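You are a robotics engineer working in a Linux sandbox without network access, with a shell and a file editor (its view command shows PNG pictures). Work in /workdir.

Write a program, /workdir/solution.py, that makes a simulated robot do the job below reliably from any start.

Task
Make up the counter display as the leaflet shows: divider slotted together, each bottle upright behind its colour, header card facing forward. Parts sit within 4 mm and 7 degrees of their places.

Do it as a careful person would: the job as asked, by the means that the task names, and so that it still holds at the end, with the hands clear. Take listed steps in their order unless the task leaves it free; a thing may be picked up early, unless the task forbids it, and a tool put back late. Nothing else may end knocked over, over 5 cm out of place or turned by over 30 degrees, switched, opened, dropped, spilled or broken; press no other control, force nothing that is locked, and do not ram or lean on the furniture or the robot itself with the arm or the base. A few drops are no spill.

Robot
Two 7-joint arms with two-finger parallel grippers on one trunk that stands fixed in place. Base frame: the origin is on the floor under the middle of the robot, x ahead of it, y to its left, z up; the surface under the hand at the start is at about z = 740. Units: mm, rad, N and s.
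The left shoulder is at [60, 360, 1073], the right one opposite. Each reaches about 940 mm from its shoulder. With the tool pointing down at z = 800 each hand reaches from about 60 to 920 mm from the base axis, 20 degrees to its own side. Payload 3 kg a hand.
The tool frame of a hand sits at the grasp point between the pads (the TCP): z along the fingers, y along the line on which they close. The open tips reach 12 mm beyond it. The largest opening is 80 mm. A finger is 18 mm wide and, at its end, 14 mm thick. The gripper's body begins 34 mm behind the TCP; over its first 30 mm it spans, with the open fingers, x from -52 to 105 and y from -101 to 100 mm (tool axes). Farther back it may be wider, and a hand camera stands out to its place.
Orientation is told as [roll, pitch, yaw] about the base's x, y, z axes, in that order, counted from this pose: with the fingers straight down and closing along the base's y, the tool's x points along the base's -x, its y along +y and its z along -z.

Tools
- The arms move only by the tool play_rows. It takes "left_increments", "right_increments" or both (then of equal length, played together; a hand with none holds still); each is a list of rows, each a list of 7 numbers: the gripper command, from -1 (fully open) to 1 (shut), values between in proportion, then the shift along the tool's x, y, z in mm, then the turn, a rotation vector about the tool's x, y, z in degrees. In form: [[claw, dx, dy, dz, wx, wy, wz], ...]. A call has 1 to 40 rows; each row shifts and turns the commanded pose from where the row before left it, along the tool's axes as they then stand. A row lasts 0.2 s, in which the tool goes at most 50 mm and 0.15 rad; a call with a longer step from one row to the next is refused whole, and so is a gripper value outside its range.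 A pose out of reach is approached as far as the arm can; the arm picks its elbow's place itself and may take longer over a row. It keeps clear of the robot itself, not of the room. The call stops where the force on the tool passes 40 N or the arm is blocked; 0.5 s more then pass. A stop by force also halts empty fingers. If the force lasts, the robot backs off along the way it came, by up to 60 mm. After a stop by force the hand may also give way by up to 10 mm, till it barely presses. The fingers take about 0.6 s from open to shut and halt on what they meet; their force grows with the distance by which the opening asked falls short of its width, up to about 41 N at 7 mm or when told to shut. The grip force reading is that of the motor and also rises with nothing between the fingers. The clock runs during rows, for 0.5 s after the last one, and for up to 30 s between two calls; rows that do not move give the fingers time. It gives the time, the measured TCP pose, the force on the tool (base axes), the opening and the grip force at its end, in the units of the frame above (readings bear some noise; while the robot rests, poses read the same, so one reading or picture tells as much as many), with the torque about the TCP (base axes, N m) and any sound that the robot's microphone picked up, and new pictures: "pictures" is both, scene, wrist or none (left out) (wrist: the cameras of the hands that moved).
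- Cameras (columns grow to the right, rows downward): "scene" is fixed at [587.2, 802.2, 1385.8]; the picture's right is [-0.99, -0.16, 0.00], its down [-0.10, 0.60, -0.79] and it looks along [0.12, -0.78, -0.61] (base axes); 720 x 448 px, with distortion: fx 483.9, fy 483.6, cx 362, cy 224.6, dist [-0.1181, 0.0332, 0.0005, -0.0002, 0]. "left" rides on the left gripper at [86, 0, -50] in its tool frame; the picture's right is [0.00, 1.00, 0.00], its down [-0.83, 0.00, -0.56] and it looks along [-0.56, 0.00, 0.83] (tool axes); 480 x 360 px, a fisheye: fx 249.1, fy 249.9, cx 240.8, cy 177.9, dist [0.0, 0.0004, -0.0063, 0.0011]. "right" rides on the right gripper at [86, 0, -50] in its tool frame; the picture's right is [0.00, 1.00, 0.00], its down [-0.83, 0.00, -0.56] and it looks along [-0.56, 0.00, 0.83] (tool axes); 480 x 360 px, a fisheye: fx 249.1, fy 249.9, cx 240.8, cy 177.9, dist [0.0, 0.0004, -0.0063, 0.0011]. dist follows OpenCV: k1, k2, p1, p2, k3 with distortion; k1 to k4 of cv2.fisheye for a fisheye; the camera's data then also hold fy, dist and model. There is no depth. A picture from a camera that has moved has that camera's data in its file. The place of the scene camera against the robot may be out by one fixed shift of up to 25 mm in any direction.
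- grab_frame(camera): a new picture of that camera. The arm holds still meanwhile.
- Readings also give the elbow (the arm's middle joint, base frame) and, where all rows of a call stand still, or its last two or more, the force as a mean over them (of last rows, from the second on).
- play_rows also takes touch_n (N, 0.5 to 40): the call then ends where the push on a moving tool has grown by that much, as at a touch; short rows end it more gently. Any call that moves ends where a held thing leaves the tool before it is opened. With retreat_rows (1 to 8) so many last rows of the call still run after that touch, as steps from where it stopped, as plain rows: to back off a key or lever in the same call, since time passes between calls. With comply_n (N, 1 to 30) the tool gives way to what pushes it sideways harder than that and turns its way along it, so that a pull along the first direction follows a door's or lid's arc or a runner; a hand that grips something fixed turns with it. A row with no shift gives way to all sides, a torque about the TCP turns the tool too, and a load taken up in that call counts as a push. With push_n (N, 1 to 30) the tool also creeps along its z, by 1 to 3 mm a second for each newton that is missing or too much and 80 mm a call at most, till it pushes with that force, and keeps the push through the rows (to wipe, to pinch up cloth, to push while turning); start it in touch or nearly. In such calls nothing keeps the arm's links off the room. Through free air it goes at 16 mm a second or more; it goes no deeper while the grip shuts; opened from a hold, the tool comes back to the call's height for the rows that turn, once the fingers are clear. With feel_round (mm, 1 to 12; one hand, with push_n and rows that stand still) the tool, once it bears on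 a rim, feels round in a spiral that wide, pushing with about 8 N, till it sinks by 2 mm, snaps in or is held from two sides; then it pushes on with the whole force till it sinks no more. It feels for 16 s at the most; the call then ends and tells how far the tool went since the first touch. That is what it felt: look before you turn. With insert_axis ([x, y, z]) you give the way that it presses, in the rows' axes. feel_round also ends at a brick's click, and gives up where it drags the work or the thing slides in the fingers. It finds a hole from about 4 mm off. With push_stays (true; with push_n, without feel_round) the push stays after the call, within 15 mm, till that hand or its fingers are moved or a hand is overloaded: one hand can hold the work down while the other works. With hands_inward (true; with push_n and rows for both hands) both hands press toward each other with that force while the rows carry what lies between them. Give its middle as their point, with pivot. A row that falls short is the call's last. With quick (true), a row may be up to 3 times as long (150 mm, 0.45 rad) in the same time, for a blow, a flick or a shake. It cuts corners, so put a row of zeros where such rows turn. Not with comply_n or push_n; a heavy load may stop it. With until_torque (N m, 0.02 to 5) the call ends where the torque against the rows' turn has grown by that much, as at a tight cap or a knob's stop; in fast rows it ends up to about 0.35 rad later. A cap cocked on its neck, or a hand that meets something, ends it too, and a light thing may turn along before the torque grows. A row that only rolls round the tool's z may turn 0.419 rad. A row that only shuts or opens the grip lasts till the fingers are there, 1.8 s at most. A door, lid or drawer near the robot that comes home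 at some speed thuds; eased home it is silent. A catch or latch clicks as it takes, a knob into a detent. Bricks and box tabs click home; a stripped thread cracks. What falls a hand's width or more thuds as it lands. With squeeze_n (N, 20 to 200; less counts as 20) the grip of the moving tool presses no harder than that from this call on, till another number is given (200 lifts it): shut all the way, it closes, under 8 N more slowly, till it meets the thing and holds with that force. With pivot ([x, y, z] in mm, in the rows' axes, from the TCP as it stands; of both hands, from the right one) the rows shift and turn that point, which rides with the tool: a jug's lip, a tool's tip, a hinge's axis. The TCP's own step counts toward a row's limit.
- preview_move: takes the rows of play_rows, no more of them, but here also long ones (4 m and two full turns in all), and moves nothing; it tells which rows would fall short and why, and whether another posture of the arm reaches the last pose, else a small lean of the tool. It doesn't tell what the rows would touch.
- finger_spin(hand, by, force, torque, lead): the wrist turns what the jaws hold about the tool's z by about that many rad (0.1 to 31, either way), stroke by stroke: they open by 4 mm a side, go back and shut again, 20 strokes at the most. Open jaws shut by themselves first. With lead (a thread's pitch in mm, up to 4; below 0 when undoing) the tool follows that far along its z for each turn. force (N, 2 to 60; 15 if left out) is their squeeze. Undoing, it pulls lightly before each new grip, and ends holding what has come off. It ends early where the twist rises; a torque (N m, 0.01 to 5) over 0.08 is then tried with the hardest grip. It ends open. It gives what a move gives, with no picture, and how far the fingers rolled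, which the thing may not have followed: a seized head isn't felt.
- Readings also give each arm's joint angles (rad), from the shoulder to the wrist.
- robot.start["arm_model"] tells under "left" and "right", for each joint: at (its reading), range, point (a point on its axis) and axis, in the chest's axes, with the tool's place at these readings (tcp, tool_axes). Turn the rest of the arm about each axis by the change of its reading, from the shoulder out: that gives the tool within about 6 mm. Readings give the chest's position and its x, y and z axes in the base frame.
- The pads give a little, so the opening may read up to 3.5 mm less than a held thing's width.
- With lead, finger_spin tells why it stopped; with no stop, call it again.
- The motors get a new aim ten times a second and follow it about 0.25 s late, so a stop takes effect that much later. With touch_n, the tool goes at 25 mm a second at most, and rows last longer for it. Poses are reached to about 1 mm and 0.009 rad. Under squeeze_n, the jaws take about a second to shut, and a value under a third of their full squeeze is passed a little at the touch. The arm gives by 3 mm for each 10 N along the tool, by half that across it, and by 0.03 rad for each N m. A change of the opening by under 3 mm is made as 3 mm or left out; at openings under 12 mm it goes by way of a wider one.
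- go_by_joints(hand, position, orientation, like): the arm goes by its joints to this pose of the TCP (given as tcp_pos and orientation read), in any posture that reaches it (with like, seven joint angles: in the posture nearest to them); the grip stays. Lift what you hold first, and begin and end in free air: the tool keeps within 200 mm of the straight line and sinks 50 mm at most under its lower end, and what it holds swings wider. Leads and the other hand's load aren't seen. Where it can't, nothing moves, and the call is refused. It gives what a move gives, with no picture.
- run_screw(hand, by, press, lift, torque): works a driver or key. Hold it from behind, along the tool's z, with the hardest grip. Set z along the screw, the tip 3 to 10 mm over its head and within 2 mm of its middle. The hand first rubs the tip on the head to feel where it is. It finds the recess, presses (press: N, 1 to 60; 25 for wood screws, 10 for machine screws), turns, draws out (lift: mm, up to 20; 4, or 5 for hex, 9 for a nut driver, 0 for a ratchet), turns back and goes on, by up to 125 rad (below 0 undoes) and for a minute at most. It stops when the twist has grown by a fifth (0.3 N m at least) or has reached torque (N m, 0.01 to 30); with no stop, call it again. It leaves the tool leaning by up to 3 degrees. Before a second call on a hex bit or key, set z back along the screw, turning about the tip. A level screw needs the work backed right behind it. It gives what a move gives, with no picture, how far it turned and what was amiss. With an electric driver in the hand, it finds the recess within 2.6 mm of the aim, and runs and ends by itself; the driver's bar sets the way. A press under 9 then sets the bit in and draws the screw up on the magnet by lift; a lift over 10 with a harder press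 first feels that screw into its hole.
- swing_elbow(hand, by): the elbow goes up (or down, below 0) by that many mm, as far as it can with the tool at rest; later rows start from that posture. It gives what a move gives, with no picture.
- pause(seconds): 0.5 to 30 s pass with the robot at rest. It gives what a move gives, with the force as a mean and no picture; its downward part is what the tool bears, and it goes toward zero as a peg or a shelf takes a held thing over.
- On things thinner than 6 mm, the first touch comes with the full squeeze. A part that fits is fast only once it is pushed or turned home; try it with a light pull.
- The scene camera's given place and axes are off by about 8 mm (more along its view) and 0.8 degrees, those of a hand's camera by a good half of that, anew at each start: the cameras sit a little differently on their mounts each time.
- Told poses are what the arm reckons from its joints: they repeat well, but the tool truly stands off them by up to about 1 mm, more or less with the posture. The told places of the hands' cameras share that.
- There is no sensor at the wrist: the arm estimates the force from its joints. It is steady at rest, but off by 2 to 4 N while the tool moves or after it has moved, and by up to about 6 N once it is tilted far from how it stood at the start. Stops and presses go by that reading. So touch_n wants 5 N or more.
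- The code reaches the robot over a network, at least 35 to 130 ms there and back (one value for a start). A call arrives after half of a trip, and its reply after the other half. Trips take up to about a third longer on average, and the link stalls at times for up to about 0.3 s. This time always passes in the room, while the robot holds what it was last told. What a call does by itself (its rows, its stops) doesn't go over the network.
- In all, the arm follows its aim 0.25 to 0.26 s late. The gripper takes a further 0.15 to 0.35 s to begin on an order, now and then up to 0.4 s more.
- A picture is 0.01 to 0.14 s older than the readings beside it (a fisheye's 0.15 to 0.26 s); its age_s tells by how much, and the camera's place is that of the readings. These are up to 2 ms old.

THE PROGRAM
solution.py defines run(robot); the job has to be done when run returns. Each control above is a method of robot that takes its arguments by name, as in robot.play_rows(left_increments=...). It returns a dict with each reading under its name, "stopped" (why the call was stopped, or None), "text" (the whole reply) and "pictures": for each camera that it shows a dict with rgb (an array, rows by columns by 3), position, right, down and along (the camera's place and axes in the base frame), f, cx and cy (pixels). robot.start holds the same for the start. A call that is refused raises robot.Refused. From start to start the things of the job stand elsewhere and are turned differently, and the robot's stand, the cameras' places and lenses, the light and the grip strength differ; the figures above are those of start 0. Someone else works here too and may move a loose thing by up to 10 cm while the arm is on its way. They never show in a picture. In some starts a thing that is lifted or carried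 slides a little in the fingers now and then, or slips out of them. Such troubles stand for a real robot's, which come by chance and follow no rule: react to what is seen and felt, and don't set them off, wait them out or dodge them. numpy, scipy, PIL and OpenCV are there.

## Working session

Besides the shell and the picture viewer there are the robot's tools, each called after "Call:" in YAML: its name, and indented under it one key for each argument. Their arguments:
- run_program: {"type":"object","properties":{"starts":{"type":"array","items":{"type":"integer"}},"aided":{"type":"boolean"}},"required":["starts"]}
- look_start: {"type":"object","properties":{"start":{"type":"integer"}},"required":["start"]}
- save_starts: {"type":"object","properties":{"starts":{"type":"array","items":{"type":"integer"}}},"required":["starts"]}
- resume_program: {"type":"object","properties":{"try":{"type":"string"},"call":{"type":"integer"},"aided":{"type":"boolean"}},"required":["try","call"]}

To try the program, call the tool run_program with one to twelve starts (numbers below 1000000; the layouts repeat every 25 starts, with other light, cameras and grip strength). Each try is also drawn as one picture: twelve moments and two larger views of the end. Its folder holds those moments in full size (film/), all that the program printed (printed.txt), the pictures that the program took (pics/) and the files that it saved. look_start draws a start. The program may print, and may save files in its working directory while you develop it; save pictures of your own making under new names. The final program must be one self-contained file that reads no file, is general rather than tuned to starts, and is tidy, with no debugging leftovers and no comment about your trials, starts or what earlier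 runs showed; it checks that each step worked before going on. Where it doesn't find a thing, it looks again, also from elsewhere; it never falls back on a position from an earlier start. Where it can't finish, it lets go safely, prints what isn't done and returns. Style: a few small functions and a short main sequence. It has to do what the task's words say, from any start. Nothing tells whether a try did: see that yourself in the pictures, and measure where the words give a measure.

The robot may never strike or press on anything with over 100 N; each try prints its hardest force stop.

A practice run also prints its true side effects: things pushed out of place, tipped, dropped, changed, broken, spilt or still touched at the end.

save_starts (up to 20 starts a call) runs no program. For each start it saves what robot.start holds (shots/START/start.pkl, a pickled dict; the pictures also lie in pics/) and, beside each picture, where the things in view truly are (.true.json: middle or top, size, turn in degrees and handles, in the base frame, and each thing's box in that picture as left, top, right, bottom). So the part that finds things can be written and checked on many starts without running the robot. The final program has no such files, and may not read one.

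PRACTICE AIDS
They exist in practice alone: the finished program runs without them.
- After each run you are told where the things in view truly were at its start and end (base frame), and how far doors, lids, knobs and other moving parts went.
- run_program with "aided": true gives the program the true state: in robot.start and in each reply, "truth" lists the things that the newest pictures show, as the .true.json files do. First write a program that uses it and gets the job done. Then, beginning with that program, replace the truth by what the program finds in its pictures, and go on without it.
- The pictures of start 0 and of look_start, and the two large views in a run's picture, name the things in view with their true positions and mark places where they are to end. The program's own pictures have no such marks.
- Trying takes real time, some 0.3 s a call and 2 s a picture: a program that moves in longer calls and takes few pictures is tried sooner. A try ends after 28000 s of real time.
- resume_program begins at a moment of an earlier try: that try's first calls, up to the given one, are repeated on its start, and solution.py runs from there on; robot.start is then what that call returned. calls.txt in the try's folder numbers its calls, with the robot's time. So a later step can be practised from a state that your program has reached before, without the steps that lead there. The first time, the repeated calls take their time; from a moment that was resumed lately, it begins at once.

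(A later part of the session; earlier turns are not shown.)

```bash
cd /workdir && head -c 900 e072.txt; echo; cat chk.py; cat > e074.txt <<'EOF'
truly, at the end (base frame, mm): counter box middle [639.0, 25.0, 771.0], turned -117.0 degrees; long divider strip middle [636.0, 26.0, 773.0], turned -117.0 degrees; short divider strip middle [636.0, 26.0, 773.0], turned -27.0 degrees; short divider strip middle [657.0, 66.0, 773.0], turned -28.0 degrees; short divider strip middle [616.0, -14.0, 773.0], turned -27.0 degrees; header card middle [679.0, 4.0, 829.0], turned -117.0 degrees; blue display bottle middle [626.0, -45.0, 801.0], turned -176.0 degrees; white display bottle middle [627.0, 57.0, 801.0], turned 174.0 degrees; pink display bottle middle [649.0, 97.0, 801.0], turned -86.0 degrees; orange display bottle middle [646.0, -4.0, 801.0], turned -163.0 degrees; blue display bottle middle [585.0, -23.0, 801.0], turned -140.0 degrees; white display bottle middle [667.0, 35.0, 801.0], turned -172.0 degrees; orange display bottle middle [607.0, 16.0, 801.0], turned 145.0 degrees; pink display bottle middle [688.0, 75.0, 801.0], turned -179.0 degrees; purple display bottle middle [675.0, -282.0, 797.0], turned -67.0 degrees
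EOF
ls runs/074_start285; cat final.py; cat build.py
```

```text
264|634 12 -17|633 8 773 -17;633 8 773 72;590 22 773 74;676 -5 773 71;649 55 829 -17|706 11 801;621 37 801;564 7 801;661 23 801;691 -35 801;605 -7 801;648 -20 801;575 50 801
265|606 -18 -137|604 -14 773 -137;604 -15 773 -46;637 16 773 -47;571 -45 773 -47;636 -50 829 -137|570 -77 801;605 18 801;669 15 801;604 -47 801;539 -44 801;637 -16 801;573 -14 801;639 47 801
266|674 -41 -95|672 -41 773 -95;671 -40 773 -5;675 5 773 -5;668 -86 773 177;721 -46 829 -95|688 -110 801;650 -15 801;700 25 801;691 -65 801;641 -106 801;696 -20 801;648 -63 801;654 30 801
267|649 -41 128|653 -39 773 -52;652 -38 773 -142;680 -74 773 38;625 -3 773 -143;615 -68 829 128|591 1 801;684 -42 801;712 -78 801;619 -34 801;628 30 801;648 -69 801;656 -7 801;676 -106 801
268|681 9 -26|679 6 773 154;680 5 773 64;639 25 773 64;720 -14 773 63;701 50 829 -26|750 -4 801;651 -5 801;608 15 801;710 16 801;732 -44 801;670 36 801;690 -2
# lines: start | box x y yaw | cards x y z yaw ; ... (long, shorts, header) | bottles x y z ; ... (blue white pink orange blue white orange pink)
import sys,numpy as np
col=[3,1,0,2,3,1,2,0]
for line in open(sys.argv[1]):
    s,b,c,t=line.split('|'); bx,by,a=map(float,b.split()); r=np.radians(a); R=np.array([[np.cos(r),np.sin(r)],[-np.sin(r),np.cos(r)]])
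    C=[list(map(float,e.split())) for e in c.split(';')]; T=[list(map(float,e.split())) for e in t.split(';')]
    ec=[];ea=[]
    for i,(x,y,z,w) in enumerate(C):
        p=R@[x-bx,y-by]
        if i==0: g=[(0,-3.5)];zz=773;d=(w-a+90)%180-90
        elif i==len(C)-1: g=[(0,45.5)];zz=829;d=(w-a+180)%360-180
        else: g=[(k*45.3,-3.5) for k in(-1,0,1)];zz=773;d=(w-a)%180-90
        ec.append(min(np.linalg.norm([*(p-q),z-zz]) for q in g));ea.append(abs(d))
    eb=[];cols=[]
    for (x,y,z) in T:
        p=R@[x-bx,y-by];k=int(np.clip(round(p[0]/45.3+1.5),0,3));cols.append(k)
        eb.append(min(np.linalg.norm([p[0]-(k-1.5)*45.3,p[1]-yy,z-801]) for yy in(19.25,-26.25)))
    print(s,'cards',len(C),'%.1f mm %.0f deg'%(max(ec),max(ea)),'bottles',len(T),'%.1f mm'%max(eb),'colours ok' if cols==col else cols)
calls.txt
film
film.png
log.txt
pics
printed.txt
rec.pkl
solution.py
import glob,re,ast,collections,sys
src=''.join(open(f).read() for f in sorted(glob.glob('/workdir/src/p*.py')))
src=''.join(l for l in src.splitlines(True) if not l.rstrip().endswith('#D'))
tree=ast.parse(src)
if 'write' in sys.argv: open('/workdir/solution.py','w').write(src)
words=collections.Counter(re.findall(r'[A-Za-z_]\w*',src))
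names=set()
for n in ast.walk(tree):
    if isinstance(n,(ast.FunctionDef,ast.ClassDef)): names.add(n.name)
    if isinstance(n,ast.Name) and isinstance(n.ctx,ast.Store): names.add(n.id)
    if isinstance(n,ast.Attribute) and isinstance(n.ctx,ast.Store): names.add(n.attr)
    if isinstance(n,ast.alias): names.add(n.asname or n.name)
print('unused',[n for n in names if words[n]==1])
for f in ast.walk(tree):
    if isinstance(f,ast.FunctionDef):
        st={n.id for n in ast.walk(f) if isinstance(n,ast.Name) and isinstance(n.ctx,ast.Store)}|{a.arg for a in f.args.args}
        ld={n.id for n in ast.walk(f) if isinstance(n,ast.Name) and isinstance(n.ctx,ast.Load)}
        if st-ld-{'_','self'}: print('unused in',f.name,st-ld-{'_','self'})
print('lines',src.count('\n'),'log' in re.findall(r'\blog\b',src))
for i,l in enumerate(src.splitlines()):
    if len(l)>120: print(len(l),l)
import sys,glob,os
src=''.join(open(f).read() for f in sorted(glob.glob('/workdir/src/p*.py')))
rp=(f'/workdir/runs/{sys.argv[1]}/rec.pkl',int(sys.argv[2])) if len(sys.argv)>2 else None
extra=open(os.environ['X']).read() if 'X' in os.environ else ''
open('/workdir/solution.py','w').write(src+open('/workdir/harness.txt').read()+f'_REPLAY = {rp!r}\n'+extra)
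compile(open('/workdir/solution.py').read(),'s','exec')
```

```bash
cd /workdir && cat src/p5_plan.py
```

```text
# ---------------------------------------------------------------- what is where

class Holder:
    """The box or the stand: its pose, and the poses in its frame of the parts that are in it."""

    def __init__(self, name, shape, pattern, room=None, grips=(), thickness=3):
        self.name, self.shape, self.pattern = name, shape, pattern
        self.room, self.grips, self.thickness = room, grips, thickness
        self.place = self.home = self.settled = None
        self.parts, self.shifted = {}, False

    def contents(self, but=None):
        return [(CARDS.get(name, BOTTLE), self.place @ local) for name, local in self.parts.items() if name != but]

    def things(self, but=None):
        return [(self.shape, self.place)] * (self is not but) + self.contents(but)


class Bottle:
    def __init__(self, colour, place):
        self.colour, self.place = colour, place

    def middle(self):
        return self.place @ pose(z=57)


class Scene:
    """What is known of the table."""

    def __init__(self):
        self.box = Holder('box', BOX, BOX_PATTERN, BOX_ROOM, WALL_GRIPS)
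        self.stand = Holder('stand', STAND, STAND_PATTERN, STAND_ROOM, RIB_GRIPS, 19)
        self.slots = {name: pose(0, y, 8) for name, y in zip(CARDS, SLOTS)}
        self.stand.parts = dict(self.slots)
        self.bottles, self.misses, self.tried_grips, self.drops = [], [], [], []
        self.handled, self.homes = set(), {}
        self.labels = self.spots = self.edge = self.end = None
        self.fixtures = np.empty((0, 3))
        self.bounds = (280, -640), (1060, 660)

    def missing(self, colour):
        """How many bottles of this colour are neither in the box nor known to be on the table."""
        known = [self.labels[cell[1]] for cell in self.box.parts if cell not in CARDS]
        known += [bottle.colour for bottle in self.bottles]
        return (len(ROWS) if colour in COLOURS else 1) - known.count(colour)

    def inset(self, points):
        """How far these points lie within the table's front edge and left end."""
        return np.minimum(points[..., 0] - self.edge, self.end - points[..., 1])

    def loose(self, but=None):
        return [(BOTTLE, bottle.place) for bottle in self.bottles if bottle is not but]

    def things(self, but=None):
        """Everything as (shape, pose) pairs, but for one holder, part or bottle."""
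        return self.box.things(but) + self.stand.things(but) + self.loose(but)

    def obstacles(self, but=None):
        return np.r_[cloud(self.things(but)), self.fixtures]

    def surroundings(self, holder):
        """The obstacles that stay when the box or the stand is slid."""
        return np.r_[cloud((self.stand if holder is self.box else self.box).things() + self.loose()), self.fixtures]

    def solids(self):
        """The obstacles, with points all over their faces too."""
        return np.concatenate([self.obstacles(), *(apply(place, shape.filling()) for shape, place in self.things()
                                                   if shape is not BOTTLE)])


def cloud(things):
    """Points that stand for these (shape, pose) pairs as obstacles."""
    return np.concatenate([np.empty((0, 3)), *(apply(place, shape.points[::1 if shape is BOTTLE else 5])
                                               for shape, place in things)])


def crowding(room, places, obstacles):
    """How deep the obstacle points reach into the room at each of these poses."""
    centres = places[..., :2, 3].reshape(-1, 2)
    near = obstacles[((obstacles[:, :2] > centres.min(0) - 190) & (obstacles[:, :2] < centres.max(0) + 190)).all(1)]
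    local = (near - places[..., None, :3, 3]) @ places[..., :3, :3]
    return room.depth(local).max(-1, initial=0)


def trouble(arm, hands, obstacles, lift=0, margin=0, room=HAND_ROOM):
    """0 for hand poses that the arm reaches, also that much higher, without touching anything."""
    hands = np.asarray(hands)
    low_enough = obstacles[obstacles[:, 2] > hands[..., 2, 3].min() - 60]
    wrist_room = np.linalg.norm(low_enough - arm.wrist(hands)[..., None, :], axis=-1).min(-1, initial=200)
    return (np.maximum(arm.strain(hands, margin), arm.strain(pose(z=lift) @ hands, margin))
            + crowding(room, hands, low_enough) + np.maximum(70 * (2 - hands[..., 2, 2]) - wrist_room, 0))


def facing(arm, place):
    """This place, turned along the arm's bearing."""
    return pose(*place[:3, 3], yaw=arm.bearing(place))


def low_way(arm, scene, target):
    """Hand poses that take the load to above the target, only as high as the things in its way ask."""
    obstacles, room, height = scene.obstacles(), LOAD_ROOMS[arm.load], arm.aim[2, 3]
    level, way = np.array([arm.aim, *arm.way(arm.aim, at_height(target, height), 25)]), []
    for index in range(1, len(level)):
        for needed in np.arange(height, 1090, 8):
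            ahead = np.array([at_height(hand, needed) for hand in level[index - 1:index + 2]])
            loads = ahead @ arm.in_hand
            if (min(apply(load, room.points)[:, 2].min() for load in loads) > TABLE - 6
                    and crowding(HAND_ROOM, ahead, obstacles).max() == crowding(room, loads, obstacles).max() == 0):
                break
        if index == len(level) - 1:
            needed = max(needed, target[2, 3])
        if needed > height + 1:
            way += [at_height(level[index - 1], each) for each in (height, needed)[index == 1:]]
            height = needed
    return [arm.within_reach(hand) for hand in (*way, at_height(level[-1], height))]


def open_spot(arm, scene, hands=None, turns=(-100,)):
    """A pose for the held card on the nearest open table, and one from which the other hand's camera faces it there.

    The hand needs room at these poses in the card's frame, or else all along the card.
    """
    helper, shape, obstacles = arm.other, arm.load, scene.obstacles()
    hands = np.array(hands or [pose(x, 0, 32) for x in (-shape.half_length, 0, shape.half_length)])
    lack = shape.half_length + 60 - np.minimum(KDTree(obstacles[:, :2]).query(scene.spots)[0], scene.inset(scene.spots))
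    costs = np.linalg.norm(scene.spots - (arm.aim @ arm.in_hand)[:2, 3], axis=1) + 6 * np.maximum(lack, 0)
    found, least = None, np.inf
    for index, turn in itertools.product(costs.argsort(), turns):
        if costs[index] >= least:
            break
        sight = facing(helper, pose(*scene.spots[index], TABLE))
        place, eye = sight @ pose(yaw=turn), sight @ pose(-250, 0, 260, pitch=-30)
        cost = costs[index] + 100 * (helper.strain(eye) + trouble(arm, place @ hands, obstacles, 210).max())
        if cost < least:
            found, least = (place, eye), cost
    return found


def tipping_way(arm, scene, spot):
    """The hand poses at which the held box is level and tipped, so that what slides out of it lands on this spot."""
    options = grid((250, 280, 310, 340), (-90, -60, -120, 60, 90))
    level = np.array([facing(arm, spot) @ pose(z=z, yaw=turn) @ pose(-90, -arm.in_hand[1, 3]) for z, turn in options])
    ways = level[:, None] @ np.array([pose(), pose(pitch=125)])
    log('tipping', trouble(arm, ways, scene.obstacles(but=scene.box)).max(1))  #D
    return ways[(trouble(arm, ways, scene.obstacles(but=scene.box)).max(1) + np.arange(len(ways))).argmin()]


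def holds(shape):
    """Where a card can be gripped, as (pose with z pointing out of it, its size from there, the thickness gripped).

    That is over any edge, or from a face across a strip's width. The header's front has to face the usual way.
    """
    x, z = shape.half_length, shape.height / 2
    sides = [(pose(pitch=pitch), x, z, 3) for pitch in (0, 180)]
    sides += [(pose(pitch=pitch), z - 5, x, 3) for pitch in (90, -90)]
    sides += [(pose(roll=roll), x, 1.5, shape.height) for roll in (90, -90) if shape is not HEADER]
    return [(pose(z=z) @ turn @ pose(share * along, 0, out, yaw=yaw), 2 * out, thickness)
            for turn, along, out, thickness in sides
            for share in np.linspace(-0.8, 0.8, 7) for yaw in ((0,) if shape is HEADER else (0, 180))]


def hook(hold, size, thickness, depth, roll, pitch):
    """The opening and the hand poses that put a finger under a card's edge and raise it into line with the hand."""
    gap = min(thickness + 13 + 4 * round(1.15 * depth * np.tan(np.radians(abs(roll))) / 4), 80)
    aside, far_edge = np.sign(roll) * (gap - thickness - 6) / 2, hold @ pose(z=-size)
    return gap, np.array([far_edge @ pose(roll=roll * (1 - rest)) @ pose(z=size) @ pose(roll=roll * rest)
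                          @ pose(0, -aside * rest, 12 - depth, pitch=pitch)
                          for rest in np.linspace(1, 0, 7 if roll else 1)])


def lies_flat(shape, place):
    return apply(place, shape.points)[:, 2].max() < TABLE + 9


def laid_flat(place):
    """The frame on the table under the middle of a strip that lies flat at this pose."""
    return pose(*apply(place, (0, 0, 29))[:2], TABLE, yaw=numbers(place)[YAW])


def pinch_grip(arm, scene, shape, place):
    """A hand pose across a strip that lies flat, clear of its notches, for which there is room, or None."""
    offsets = (-21, -28) if shape is SHORT else (22, -22, -67)
    hands = laid_flat(place) @ np.array([pose(yaw=turn) @ pose(x, 0, 12) for x in offsets for turn in (0, 180)])
    troubles = trouble(arm, hands, scene.solids(), 60, room=close_room(76, 0))
    log('pinch', troubles)  #D
    return hands[troubles.argmin()] if troubles.min() == 0 else None


def loose_grip(arm, scene, shape, place):
    """The best untried way to take a fallen card: the opening, the hand's way, its hold and the thickness gripped.

    A card that lies flat needs room for a whole fingertip under it.
    """
    obstacles, card, options = scene.solids(), apply(place, shape.filling(4)), []
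    depths, pitches = ((22,), [0]) if lies_flat(shape, place) else ((22, 14, 8), np.arange(-45, 46, 15))
    for (hold, size, thickness), depth in itertools.product(holds(shape), depths):
        up, off_centre = (place @ hold)[2, :3], np.linalg.norm(hold[:3, 3] - (0, 0, shape.height / 2))
        for roll, pitch in grid(np.arange(-70, 71, 10) if thickness == 3 else [0], pitches):
            r, p = np.radians([roll, pitch])
            upright = up[0] * np.sin(p) + (up[2] * np.cos(r) - up[1] * np.sin(r)) * np.cos(p)
            if upright > 0.65 and roll * up[1] <= 0 and depth * np.cos(r) > 7.5 + 3 * abs(np.sin(r)):
                drawback = (roll / 40) ** 2 + (pitch / 50) ** 2 + 3 * (1 - upright) + 20 / depth + off_centre / 50
                options.append((drawback, hold, size, thickness, depth, roll, pitch))
    for _, hold, size, thickness, depth, roll, pitch in sorted(options, key=lambda option: option[0]):
        gap, way = hook(place @ hold, size, thickness, depth, roll, pitch)
        room = close_room(gap, 0)
        hand = apply(way[0], room.points)
        if (not ((scene.inset(hand) > -4) & (hand[:, 2] < TABLE)).any()
                and all(apart(way[0], tried) > 12 for tried in scene.tried_grips)
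                and crowding(close_room(gap, gap - 2), way[0], card) == 0
                and trouble(arm, way[[0, -1]], obstacles, 60, room=room).max() == 0):
            return gap, way, hold @ pose(z=12 - depth, pitch=pitch), thickness
    return None


def routes_to_edge(scene, start):
    """Ways from a point to the table's front edge or left end, as (x, y, turn) in even steps, the shortest first."""
    def line(first, last):
        return np.linspace(first, last, int(np.linalg.norm((last - first) * (1, 1, 2)) / 20) + 2)[1:]

    front, left, start, turns = scene.edge + 35, scene.end - 35, np.r_[start, 0], (0, 22, -22, 45)
    goals = np.r_[grid([front], np.arange(left - 90, -300, -40), turns),
                  grid(np.arange(front + 90, 860, 40), [left], turns)]
    bends = start + grid((0, -100), (0, 100, -100, 200, -200), [0])
    return sorted((np.r_[[start], line(start, bend), line(bend, goal)]
                   for bend in bends if scene.inset(bend) > 35 or (bend == start).all() for goal in goals), key=len)


def presses(arm, shape, place, obstacles, room):
    """The hand poses that can press on a lying card, the best first: upright, and on its middle."""
    x, z = max(shape.half_length - 40, 0), shape.height / 2
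    options = grid(np.unique([-x, 0, x]), (-45, 0, 45) if shape is HEADER else [0], (0, 20, 35), range(0, 360, 30))
    hands = np.array([pose(*apply(place, (along, 0, z + up))) @ pose(z=14, yaw=yaw) @ pose(pitch=lean)
                      for along, up, lean, yaw in options])
    hands = hands[(np.hypot(*options.T[:2]) + 2 * options[:, 2] + np.abs(arm.twist(hands)) / 10).argsort()]
    return hands[trouble(arm, hands, obstacles, 60, room=room) == 0]


def drag_way(arm, scene, shape, place, gap):
    """The hand's way for dragging a lying card the first stretch toward an edge where it can be gripped, or None."""
    obstacles, middle, hand_room = scene.obstacles(), apply(place, (0, 0, shape.height / 2)), close_room(gap + 8, 0)
    room = Blocks((-shape.half_length - 6, shape.half_length + 6, -90, 90, -6, shape.height + 6))
    centred, hands = pose(*-middle) @ place, pose(*-middle) @ presses(arm, shape, place, obstacles, hand_room)

    @functools.cache
    def will_do(x, y, turn):
        end = pose(x, y, middle[2], yaw=turn) @ centred
        return shape is not HEADER or not lies_flat(shape, place) or loose_grip(arm, scene, shape, end) is not None

    for route in routes_to_edge(scene, middle[:2]) if len(hands) and abs(place[2, 1]) > 0.8 else ():
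        moves = np.array([pose(x, y, middle[2], yaw=turn) for x, y, turn in route])
        squeezed = crowding(room, moves @ centred, obstacles)
        if squeezed.max() < squeezed[0] + 3 and squeezed[-1] == 0 and will_do(*route[-1]):
            ways = moves[:12] @ hands[:, None]
            for way in ways[arm.strain(ways).max(1) == 0][:10]:
                if np.ptp(arm.twist(way)) < 180 and trouble(arm, way, obstacles, 60, room=hand_room).max() == 0:
                    log('drag', route[[0, min(len(route), 12) - 1, -1]], numbers(way[0]))  #D
                    return way
    return None


def card_places(name):
    """The poses in the box that will do for this card."""
    return [PLACES[name]] if name == 'header' else [PLACES[name], PLACES[name] @ pose(yaw=180)]


def cell_places(row, column):
    """The poses of a bottle in a cell that put the fingers between its neighbours, the camera in front first."""
    return [pose(COLUMNS[column], ROWS[row], FLOOR, yaw=yaw) for yaw in (45, 135, -45, -135)]


def entries(shape, places):
    """For each of these poses in the box, the hand poses that put a thing there: at the end and on the way in."""
    pitch = 4 * np.sign(GRIPS[shape][0, 3])
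    stages = pose(), pose(z=30, pitch=pitch), pose(z=30, pitch=-pitch * (shape is SHORT))
    return np.array([[place @ stage @ GRIPS[shape] for stage in stages] for place in places])


def easiest(arm, scene, shape, places):
    """Of these poses in the box, the one at which the hand has the most reach and room."""
    troubles = trouble(arm, scene.box.place @ entries(shape, places), scene.surroundings(scene.box), 120).max(1)
    return places[(troubles + np.arange(len(places)) / 100).argmin()]


def jobs_at_box(scene, left, right):
    """For each arm, the hand poses in the box's frame that it still needs, as groups of equally good choices."""
    cards = [entries(CARDS[name], (card_places(name) * 2)[:2]) for name in CARDS if name not in scene.box.parts]
    cells = [entries(BOTTLE, cell_places(row, column)[:2])[:, :1] for row in (0, 1) for column in (0, 3)]
    return (left, np.array(cards)), (right, np.array(cells))


def between(start, end, count=7):
    first, last = numbers(start), numbers(end)
    last[YAW] = first[YAW] + wrap(last[YAW] - first[YAW])
    return np.array([pose(*each) for each in np.linspace(first, last, count)])


def is_clear(holder, way, obstacles):
    squeezed = crowding(holder.room, way, obstacles)
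    return squeezed.max() <= squeezed[0] + 1


def sliding_grip(arms, holder, way, obstacles):
    """An arm and a grip by which the box or the stand can be slid along this way, or None."""
    tall = cloud([thing for thing in holder.contents() if thing[0] is HEADER])
    for grip, arm in itertools.product(holder.grips, arms):
        hands = way @ grip
        if (np.ptp(arm.twist(hands)) < 180 and arm.strain(hands).max() == crowding(HAND_ROOM, hands[0], tall) == 0
                and trouble(arm, hands, obstacles, 130).max() == 0):
            return arm, grip
    return None


def hemming(holder, places, card):
    """How much room for the hand the box or the stand takes, at these poses, round the points of a fallen card."""
    return np.maximum(holder.room.depth((card - places[..., None, :3, 3]) @ places[..., :3, :3]).max(-1) + 85, 0)


def plan_retreat(arm, scene, holder, card):
    """How the arm can slide the box or the stand away from a fallen card: the goal and the grip, or None."""
    turns = (0, -20, 20, -40, 40) if holder is scene.box else (0, -12, 12)
    moves = grid(np.arange(-120, 81, 20), np.arange(-160, 161, 20), turns)
    goals = np.array([pose(x, y) @ holder.place @ pose(yaw=turn) for x, y, turn in moves])
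    costs = hemming(holder, goals, card) + (np.hypot(*moves.T[:2]) + np.abs(moves[:, 2])) / 8
    before, obstacles = hemming(holder, holder.place, card), scene.surroundings(holder)
    outline = apply(inverse(holder.place), cloud(holder.things()))
    for goal in goals[costs.argsort()[:(costs < before - 12).sum()]]:
        way = between(holder.place, goal)
        if (hemming(holder, way, card).max() < before + 2 and scene.inset(apply(goal, outline)).min() > 5
                and is_clear(holder, way, obstacles)
                and (found := sliding_grip([arm], holder, way, np.r_[obstacles, card]))):
            log('retreat', holder.name, wrap(heading(goal) - heading(holder.place)), (goal - holder.place)[:2, 3], before, hemming(holder, goal, card))  #D
            return goal, found[1]
    return None


def plan_box(scene, left, right, obstacles):
    """The least move of the box after which both arms have reach and room to fill it.

    Gives the trouble that remains, the box's pose, and the arm and grip that slide it there (none: it stays).
    """
    needs, free = jobs_at_box(scene, left, right), [arm for arm in (left, right) if not arm.load]
    start = scene.box.place
    x, y, _, _, _, yaw = numbers(start)

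    def remaining(box):
        return (sum(trouble(arm, box @ hands, obstacles, 120, 6).max(2).min(1).max() for arm, hands in needs)
                + max(5 - scene.inset(apply(box, BOX.points[::20])).min(), 0))

    chosen, least = (start, ()), remaining(start) - 4
    moves = grid(np.arange(-260, 21, 10), np.arange(-200, 201, 10), np.arange(-90, 91, 15))
    efforts = (np.hypot(*moves.T[:2]) + 0.8 * np.abs(moves[:, 2])) / 40
    for effort, (dx, dy, turn) in zip(np.sort(efforts), moves[efforts.argsort()]):
        if effort >= least:
            break
        if max(np.hypot(x + dx - arm.shoulder[0], y + dy - arm.shoulder[1]) for arm in (left, right)) > 800:
            continue
        box = pose(x + dx, y + dy, TABLE, yaw=yaw + turn)
        if effort + sum(arm.strain(box @ hands, 6).max(2).min(1).max() for arm, hands in needs) < least:
            cost, way = effort + remaining(box), between(start, box)
            if (cost < least and is_clear(scene.box, way, obstacles)
                    and (mover := sliding_grip(free, scene.box, way, obstacles))):
                chosen, least = (box, mover), cost
    log('plan', numbers(chosen[0] @ inverse(pose(x, y, TABLE)))[5] - yaw, (chosen[0] - start)[:2, 3], remaining(chosen[0]))  #D
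    return remaining(chosen[0]), *chosen


def plan_stand(stand, left):
    """Where the stand has to be, drawn along its length, for the left arm to reach all that is in it."""
    grips = np.array([place @ GRIPS[HEADER] for place in (pose(0, SLOTS[4], 8), HEADER_ASIDE)])
    for pull in (0, *range(20, 220, 10)):
        place = stand.place @ pose(y=-pull)
        if left.strain(pose(z=120) @ place @ grips).max() <= (0 if pull else 5):
            break
    return place


def cap_grip(lean):
    """The hand on a bottle's cap, leaning so far from its axis, with the fingertips clear of the bottle's shoulder."""
    angle = np.radians(abs(lean))
    return pose(z=81.5 + 12 * np.cos(angle) + 9 * np.sin(angle), pitch=lean)


def bottle_grip(arm, place, obstacles, tried=()):
    """The best hand pose for a bottle at this pose, and its drawback: 0 for the best kind of grip without trouble.

    A standing bottle is best taken from above; for a far one the hand leans toward the robot. A lying one is best
    taken aslant from its tip, since it can then be stood up at once, and else from above, clear of its neighbours.
    """
    if is_upright(place):
        options = [(2 * (lean > 0) + lean / 100, facing(arm, place) @ pose(yaw=turn) @ cap_grip(lean))
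                   for lean in range(0, 45, 5)
                   for turn in ((180, 165, 195, 150, 210) if lean else (0, 30, -30, 60, -60, 90, -90))]
    else:
        aslant = pose(z=1.5) @ place @ cap_grip(-45)
        options = [(2 * (abs(arm.twist(aslant)) > 110), aslant)]
        for z, turn, roll, pitch in grid([50, 25, 90], [0, 180], [0, 18, -18], [0, 25]):
            hand = place @ pose(z=z, pitch=-90) @ pose(roll=roll, pitch=pitch, yaw=turn) @ pose(z=0.4 * abs(roll))
            options.append((1 + (abs(roll) + pitch) / 50, hand))
    drawbacks, hands = map(np.array, zip(*options))
    drawbacks = drawbacks + trouble(arm, hands, obstacles, 50, 0 if is_upright(place) else 20)
    for hand in tried:
        drawbacks += 3 * (np.linalg.norm((hands - hand) @ (0, 0, 100, 1), axis=1) < 15)
    return hands[drawbacks.argmin()], drawbacks.min()


def resting_places(arm, spot):
    """The poses on a spot that the load can be given: upright if the hold allows, else lying."""
    spot = facing(arm, pose(*spot, TABLE))
    if arm.in_hand[2, 2] > 0.5:
        return [spot @ pose(yaw=turn) for turn in (heading(arm.aim) - arm.bearing(arm.aim), 0, 180)]
    return [spot @ pose(yaw=turn) @ (LYING if arm.load is BOTTLE else FLAT) for turn in (135, 100, 60, 20, -30, 180)]


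def free_place(arm, scene, near, keep_from):
    """Where to put the load down, so that the hand has room now and the right hand easily takes a bottle later."""
    obstacles, right = scene.obstacles(), min(arm, arm.other, key=lambda each: each.outward)
    footprints = KDTree(obstacles[:, :2])
    distances = np.array([np.linalg.norm(scene.spots - place[:2, 3], axis=1) for place in (near, *keep_from)])
    costs = distances[0] + 6 * np.maximum(220 - distances[1:], 0).sum(0)
    found, least = None, np.inf
    for index in costs.argsort():
        for place in resting_places(arm, scene.spots[index]) if costs[index] < least else ():
            if (footprints.query(apply(place, arm.load.points)[:, :2])[0].min() > 25
                    and trouble(arm, arm.holding(place), obstacles, 50) == 0):
                cost = costs[index] + (2000 * bottle_grip(right, place, obstacles)[1] if arm.load is BOTTLE else 0)
                if cost < least:
                    found, least = place, cost
    if found is None:
        raise Unfinished('there is no free spot on the table')
    return found
```

```bash
cd /workdir && cat src/p6_find.py
```

```text
# ---------------------------------------------------------------- finding things

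def over(arm, place, height, turn=0):
    """A pose from which the arm's camera looks down on this place."""
    return arm.within_reach(pose(*place[:2, 3], height, yaw=heading(place) + turn))


def locate(view, shape, place, blockers, free=ON_TABLE):
    """Fits a yellow or brown thing that stands near this pose. Gives the pose and how well its outline matches."""
    place = search_edges(view, shape, place, {X: 14, Y: 14, YAW: 4}, blockers, by_colour=True)
    place, quality = fit(view, shape, place, free, blockers, by_colour=True)
    return fit(view, shape, place, free, blockers)[0], quality


def reach(arm, scene, hand):
    """Takes the hand to this pose, keeping what it carries low over the table."""
    if arm.load and not arm.is_near(hand):
        arm.other.park()
        arm.go(*low_way(arm, scene, hand), hand, step=25)
    else:
        arm.travel(hand)


def look_round(arm, *holders):
    """Views that cover the arm's half of the table, and the ground close round these holders."""
    views, turn = [], next(arm.glances)
    hands = [pose(x, y * arm.outward, 1080, yaw=turn) for x, y in ((480, 330), (720, 330), (720, 100), (480, 100))]
    hands += [over(arm, facing(arm, holder.place), 1060, turn + side) for holder in holders for side in (90, -90)]
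    arm.get_ready(80)
    for hand in hands:
        arm.travel(hand)
        views.append(arm.look())
    return views


def whole_table(scene, views):
    return Plan(views, *scene.bounds, 5)


def erase(views, things):
    for view, thing in itertools.product(views, things):
        view.erase(*thing)


def list_bottles(scene, views, yaws=()):
    """Notes the loose bottles that these views show, the clearest of each colour."""
    scene.bottles = []
    for colour, place in whole_table(scene, views).bottles(yaws, scene.misses):
        distances = np.linalg.norm(scene.fixtures[:, :2] - apply(place, (0, 0, 57))[:2], axis=1)
        is_fixture = (distances < (12 if is_upright(place) else 40)).any()
        if scene.missing(colour) and not is_fixture:
            scene.bottles.append(Bottle(colour, place))


def survey(left, right, scene):
    """Finds the stand, the box and the bottles, and calibrates both cameras on the box."""
    views = {arm: look_round(arm) for arm in (left, right)}
    all_views = views[left] + views[right]
    for holder in (scene.stand, scene.box):
        holder.place, score = whole_table(scene, all_views).best(holder.pattern, np.arange(-180, 180, 4))
        log(holder.name, numbers(holder.place), score)  #D
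        if score < 0.5:
            raise Setback(f'the {holder.name} is not in sight')
        erase(all_views, holder.things())
    list_bottles(scene, all_views)
    first, second = (calibrate_camera(arm, scene, views[arm]) for arm in (right, left))
    if abs(heading(inverse(first) @ second)) > 90:
        raise Setback("the box's front can't be told from its back")
    list_bottles(scene, all_views)
    if len(scene.bottles) < 2:
        raise Setback('the bottles are not in sight')
    map_table(scene, all_views, views[left] + views[right])
    search(left, scene, scene.stand)
    scene.box.home, scene.stand.home = scene.box.place, scene.stand.place
    scene.bounds = scene.spots[0] - 130, scene.spots[-1] + 130


def map_table(scene, high_views, views):
    """Notes the table's edges, the fixtures, the spots for putting things down, and where unneeded bottles belong."""
    places = np.array([place[:2, 3] for _, place in scene.things()])
    (front, right), (back, left) = places.min(0), places.max(0)
    scene.edge, scene.end = table_corner(views, front, left)
    log('edge', scene.edge, scene.end)  #D
    fixtures = whole_table(scene, high_views).fixtures()
    is_off_box = BOX_ROOM.depth(apply(inverse(scene.box.place), fixtures)) < -25
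    scene.fixtures = fixtures[(fixtures[:, 0] > front + 100) & is_off_box]
    scene.spots = grid(np.arange(min(front, scene.edge + 80), back, 15), np.arange(right - 190, scene.end - 70, 15))
    scene.homes = {bottle.colour: bottle.place for bottle in scene.bottles if bottle.colour not in COLOURS}


def sight_box(views, box, blockers):
    """Fits the box in view after view, each time from what the earlier ones have shown.

    Gives the summed quality of the sightings, the camera's mounting error, the box's pose and the misfit.
    """
    mount, misfit, sightings, qualities = np.eye(4), np.inf, {}, {}
    for view in views * 2:
        view.camera = view.told @ mount
        seen, qualities[view] = locate(view, BOX, box, blockers, range(6))
        points = view.outline(BOX, seen, blockers)[0][::4]
        sightings.pop(view, None)
        if qualities[view] > 0.8 and len(points) > 60:
            sightings[view] = view, points, view.project(apply(seen, points))
            mount, box, misfit = calibrate(list(sightings.values()), box)
    log('sight', np.array(list(qualities.values())), len(sightings))  #D
    return sum(qualities[view] for view in sightings), mount, box, misfit


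def calibrate_camera(arm, scene, views):
    """Adds views of the box from four sides to learn how the camera sits. Gives the box's pose, the right way round."""
    box, near_views = scene.box, []
    blockers = scene.things(but=box)
    for turn, side, height in ((100, 35, 890), (35, -35, 1040), (-35, 35, 890), (-100, -35, 1040)):
        hand = arm.within_reach(facing(arm, box.place) @ pose(z=height - TABLE, yaw=turn * arm.outward) @ pose(y=side))
        if crowding(HAND_ROOM, hand, cloud(blockers)) > 0:
            hand[2, 3] = 940
        arm.travel(hand)
        near_views.append(arm.look())
    views[:0] = sorted(near_views, key=lambda view: -view.told[2, 3])
    quality, mount, place, misfit = max((sight_box(views, box.place @ pose(yaw=turn), blockers) for turn in (0, 180)),
                                        key=lambda result: result[0])
    log('mount', numbers(mount), 'box', numbers(place), quality, misfit)  #D
    if quality < 4 or misfit > 1:
        raise Setback(f"the {arm.side} camera's pictures of the box don't agree")
    arm.mount, box.place = mount, place
    for view in views:
        view.camera = view.told @ mount
    return place


def measure(arm, scene, holder, view, place):
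    """Where the view shows the box or the stand near this pose, and how sure that is."""
    holder.place, before = place, holder.place
    blockers = scene.things(but=holder) + arm.carried()
    holder.place = before
    place, _ = locate(view, holder.shape, place, blockers)
    return place, agreement(view, holder.shape, place, blockers)


def search(arm, scene, holder):
    """Looks from high up for the box or the stand, round where it was, till one view is sure or three agree."""
    views, places, (x, y, _, _, _, yaw) = [], [], numbers(holder.place)
    others = [thing for other in (scene.box, scene.stand) if other is not holder for thing in other.things()]
    for turn in (0, 50, -50, 100, -100):
        arm.travel(over(arm, facing(arm, holder.place), 1060, turn))
        views.append(arm.look())
        views[-1].blockers += arm.carried()
        erase(views[-1:], others)
        patch = Plan(views, (x - 260, y - 260), (x + 260, y + 260), 4)
        guesses = holder.place, patch.best(holder.pattern, yaw + np.arange(-45, 46, 3))[0]
        place, sureness = best(measure(arm, scene, holder, views[-1], guess) for guess in guesses)
        log('search', holder.name, numbers(place)[[0, 1, 5]], sureness)  #D
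        places += [place] * (sureness > 0.35)
        if sureness > 0.65 or sum(apart(place, each) < 2 for each in places) > 2:
            holder.place = place
            return
    raise Setback(f'the {holder.name} is not in sight')


def confirm(arm, scene, holder, hand):
    """Goes to this hand pose and measures the box or the stand from there. Gives the view."""
    for doubt in (0.55, 0):
        reach(arm, scene, hand)
        view, expected = arm.look(), holder.place
        place, sureness = measure(arm, scene, holder, view, expected)
        log('confirm', holder.name, numbers(place)[[0, 1, 5]], 'moved', numbers(inverse(expected) @ place)[[0, 1, 5]], sureness)  #D
        if sureness >= doubt and apart(place, expected) < 7:
            holder.place = place
            return view
        search(arm, scene, holder)
        if apart(holder.place, expected) > 5:
            break
    raise Setback(f'the {holder.name} is not where it was')


def find_card(arm, scene, holder, name, local, spot, turn, spans, least=0.45):
    """Looks for a card at this pose in the box or the stand, from above a spot in its frame, and takes note of it."""
    shape = CARDS[name]
    arm.get_ready(80)
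    for glance in (0, 20, -20):
        hand = over(arm, holder.place @ local @ spot, 1030 if shape is HEADER else 940, turn + glance)
        view, expected = confirm(arm, scene, holder, hand), holder.place @ local
        blockers = scene.things(but=name)
        guess = search_edges(view, shape, expected, spans, blockers)
        place, quality = fit(view, shape, guess, sorted({Y, *spans}), blockers)
        log('find_card', name, numbers(inverse(holder.place) @ place), quality)  #D
        if quality > least:
            if abs((inverse(expected) @ place)[0, 3]) < 2.5:
                place = shifted(place, [X], -(inverse(expected) @ place)[0, 3])
            holder.parts[name] = inverse(holder.place) @ place
            return True
    holder.parts.pop(name, None)
    return False


def is_in_slot(arm, scene, name):
    """Looks whether a card stands in its slot, into which it may also have dropped back."""
    stand, spot = scene.stand, pose(-20 if name == 'header' else 10, -15)
    span, least = (8, 0.45) if name in stand.parts else (22, 0.6)
    scene.slots[name] = stand.parts.get(name, scene.slots[name])
    return find_card(arm, scene, stand, name, scene.slots[name], spot, 45, {X: span, ROLL: 3}, least)


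def look_for_card(arm, scene, shape, middle):
    """Looks at a place from all round, first from high up and then from nearer. Gives a card's pose and its score."""
    glance = next(arm.glances)
    arm.get_ready(80)
    for height, radius in ((1080, 240), (1000 if shape is HEADER else 960, 60)):
        views, above = [], facing(arm, at_height(middle, height))
        for turn in range(-140, 141, 70):
            arm.travel(arm.within_reach(above @ pose(yaw=turn + glance - 45) @ pose(-70)))
            views.append(arm.look())
        erase(views, [thing for thing in scene.things() if thing[0] in (STAND, SHORT, LONG)])
        middle, score = CardSearch(views, shape).around(middle[:3, 3], radius)
        log('fallen', numbers(middle), score)  #D
    return middle @ pose(z=-shape.height / 2), score


def find_fallen(arm, scene, shape):
    """Looks for a dropped card where a card was last held, then where others were let go. Gives pose and score."""
    found = []
    for spot in (arm.last_held, *scene.drops[::-1]):
        found.append(look_for_card(arm, scene, shape, spot))
        if found[-1][1] > 0.9:
            break
    return best(found)


def has_fallen_in(arm, scene):
    """Looks whether a strip lies or leans in the box while nothing stands there."""
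    box = scene.box
    if box.parts:
        return False
    view = confirm(arm, scene, box, over(arm, facing(arm, box.place), 960))
    floor = apply(box.place, grid(np.arange(-80, 81, 4), np.arange(-42, 36, 3), [6]))
    log('brown floor', view.share('brown', floor[view.sees(floor, box.things())]))  #D
    return view.share('brown', floor[view.sees(floor, box.things())]) > 0.15


def measure_flat(arm, scene, name, place):
    """Measures a strip that lies flat near this pose. Gives it as a thing of its own, with its top toward -y."""
    shape = CARDS[name]
    corners = zip(apply(FLAT, shape.low), apply(FLAT, shape.high))
    strip = Holder(name, Blocks(*(np.transpose(pair).ravel() for pair in corners)), flat_pattern(shape))
    strip.place = laid_flat(place)
    view = confirm(arm, scene, strip, over(arm, facing(arm, strip.place), 900))
    log('sides', [fit(view, strip.shape, strip.place @ pose(yaw=turn), ON_TABLE, scene.things())[1] for turn in (0, 180)])  #D
    strip.place, _ = best(fit(view, strip.shape, strip.place @ pose(yaw=turn), ON_TABLE, scene.things())
                          for turn in (0, 180))
    return strip


def read_labels(arms, scene):
    """The colours on the box's front, from its -x end."""
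    patches = [grid(x + np.arange(-12, 13, 3), [-51.5], np.arange(33, 42, 2)) for x in COLUMNS]
    hues = [np.empty((0, 2))] * len(patches)
    for turn in (0, 35, -35, 60, -60):
        hand = scene.box.place @ pose(y=-50, yaw=90 + turn) @ pose(-60, 0, 200)
        arm = min(arms, key=lambda arm: arm.strain(hand))
        view = confirm(arm, scene, scene.box, arm.within_reach(hand))
        for index, patch in enumerate(patches):
            points = apply(scene.box.place, patch)
            points = points[view.sees(points, scene.things())]
            if len(points):
                hues[index] = np.r_[hues[index], hue_of(sample(view.smooth, view.project(points)[None])[0])]
        if min(map(len, hues)) > 15:
            seen = [np.median(each, axis=0) for each in hues]
            log('labels', np.array(seen).ravel() * 100)  #D
            return min(itertools.permutations(COLOURS),
                       key=lambda order: np.square(np.subtract(seen, [HUES[colour] for colour in order])).sum())
    raise Unfinished("the colours on the box can't be read")


def find_bottles(arm, scene):
    """Looks over the table anew for the loose bottles, with the other hand's camera too if one is missing."""
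    views = []
    for each in (arm,) if arm.other.load else (arm, arm.other):
        views += look_round(each, scene.box)
        erase(views, scene.box.things() + scene.stand.things())
        list_bottles(scene, views, range(0, 360, 10))
        if not any(map(scene.missing, (*COLOURS, *scene.homes))):
            break


def measure_standing(view, colour, place, blockers, span):
    """Where the view shows a bottle upright near this pose, and how well it matches (0 if the colour is another)."""
    for share in (1, 0.3):
        place = search_edges(view, BOTTLE, place, {X: share * span, Y: share * span}, blockers)
    place, quality = fit(view, BOTTLE, place, (X, Y), blockers)
    log('  bottle', colour, place[:2, 3], quality, view.share(colour, apply(place, ring(10, 88))))  #D
    return place, quality * (view.share(colour, apply(place, ring(10, 88))) > 0.6)


def spot_bottle(view, colour, near, blockers):
    """Where the view shows a bottle round this place, upright or lying, and how well its edges and colours match."""
    erase([view], blockers)
    patch, spans = Plan([view], near[:2, 3] - 130, near[:2, 3] + 130, 2), {Y: 4, Z: 10, ROLL: 4}
    standing, first_score = patch.best(standing_pattern(colour), [0])
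    standing, first = measure_standing(view, colour, standing, blockers, 8)
    lying, second_score = patch.best(lying_pattern(colour), np.arange(0, 360, 4))
    lying, second = fit(view, BOTTLE, search_edges(view, BOTTLE, lying @ LYING, spans, blockers), list(spans), blockers)
    log('  spot', colour, 'up', standing[:2, 3], first_score, first, 'lying', apply(lying, (0, 0, 57))[:2], second_score, second)  #D
    return best([(standing, first + first_score), (lying, second + second_score)])


def measure_bottle(arm, scene, bottle):
    """Measures a loose bottle from where the hand is."""
    view, blockers = arm.look(), scene.things(but=bottle)
    if is_upright(bottle.place):
        place, quality = measure_standing(view, bottle.colour, bottle.place, blockers, 14)
        if quality > 0.42:
            bottle.place = place
            return
    place, quality = spot_bottle(view, bottle.colour, bottle.middle(), blockers)
    if quality < 1.52:
        scene.misses.append(bottle.place)
        find_bottles(arm, scene)
        raise Setback(f'a {bottle.colour} bottle is not where it was')
    bottle.place = place


def find_bottle(arm, scene, bottle):
    arm.get_ready(48)
    arm.travel(over(arm, facing(arm, bottle.middle()), 930, 30 * (len(scene.misses) % 2)))
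    measure_bottle(arm, scene, bottle)


def is_filled(arm, scene, cell):
    """Looks whether a bottle of the right colour stands in this cell, and takes note of it."""
    box = scene.box
    local = box.parts.setdefault(cell, easiest(arm, scene, BOTTLE, cell_places(*cell)))
    arm.open(48)
    for height in (45, 100):
        view = confirm(arm, scene, box, box.place @ local @ GRIPS[BOTTLE] @ pose(z=height))
        place, quality = measure_standing(view, scene.labels[cell[1]], box.place @ local, scene.things(but=cell), 4)
        if quality > 0.35 and apart(place, box.place @ local) < 5:
            return True
    del box.parts[cell]
    return False
```

```bash
cd /workdir && rm -rf src_074 && cp -r src src_074 && python final.py && python build.py && tail -5 solution.py
```

```text
unused ['run']
lines 2329 False
    finally:
        log('cpu', _time.process_time() - t0)
        open('log.txt', 'w').write('\n'.join(_LOG) + '\n')
        _pickle.dump({'start': _pack(_REC.start), 'calls': _REC.calls}, open('rec.pkl', 'wb'))
_REPLAY = None
```

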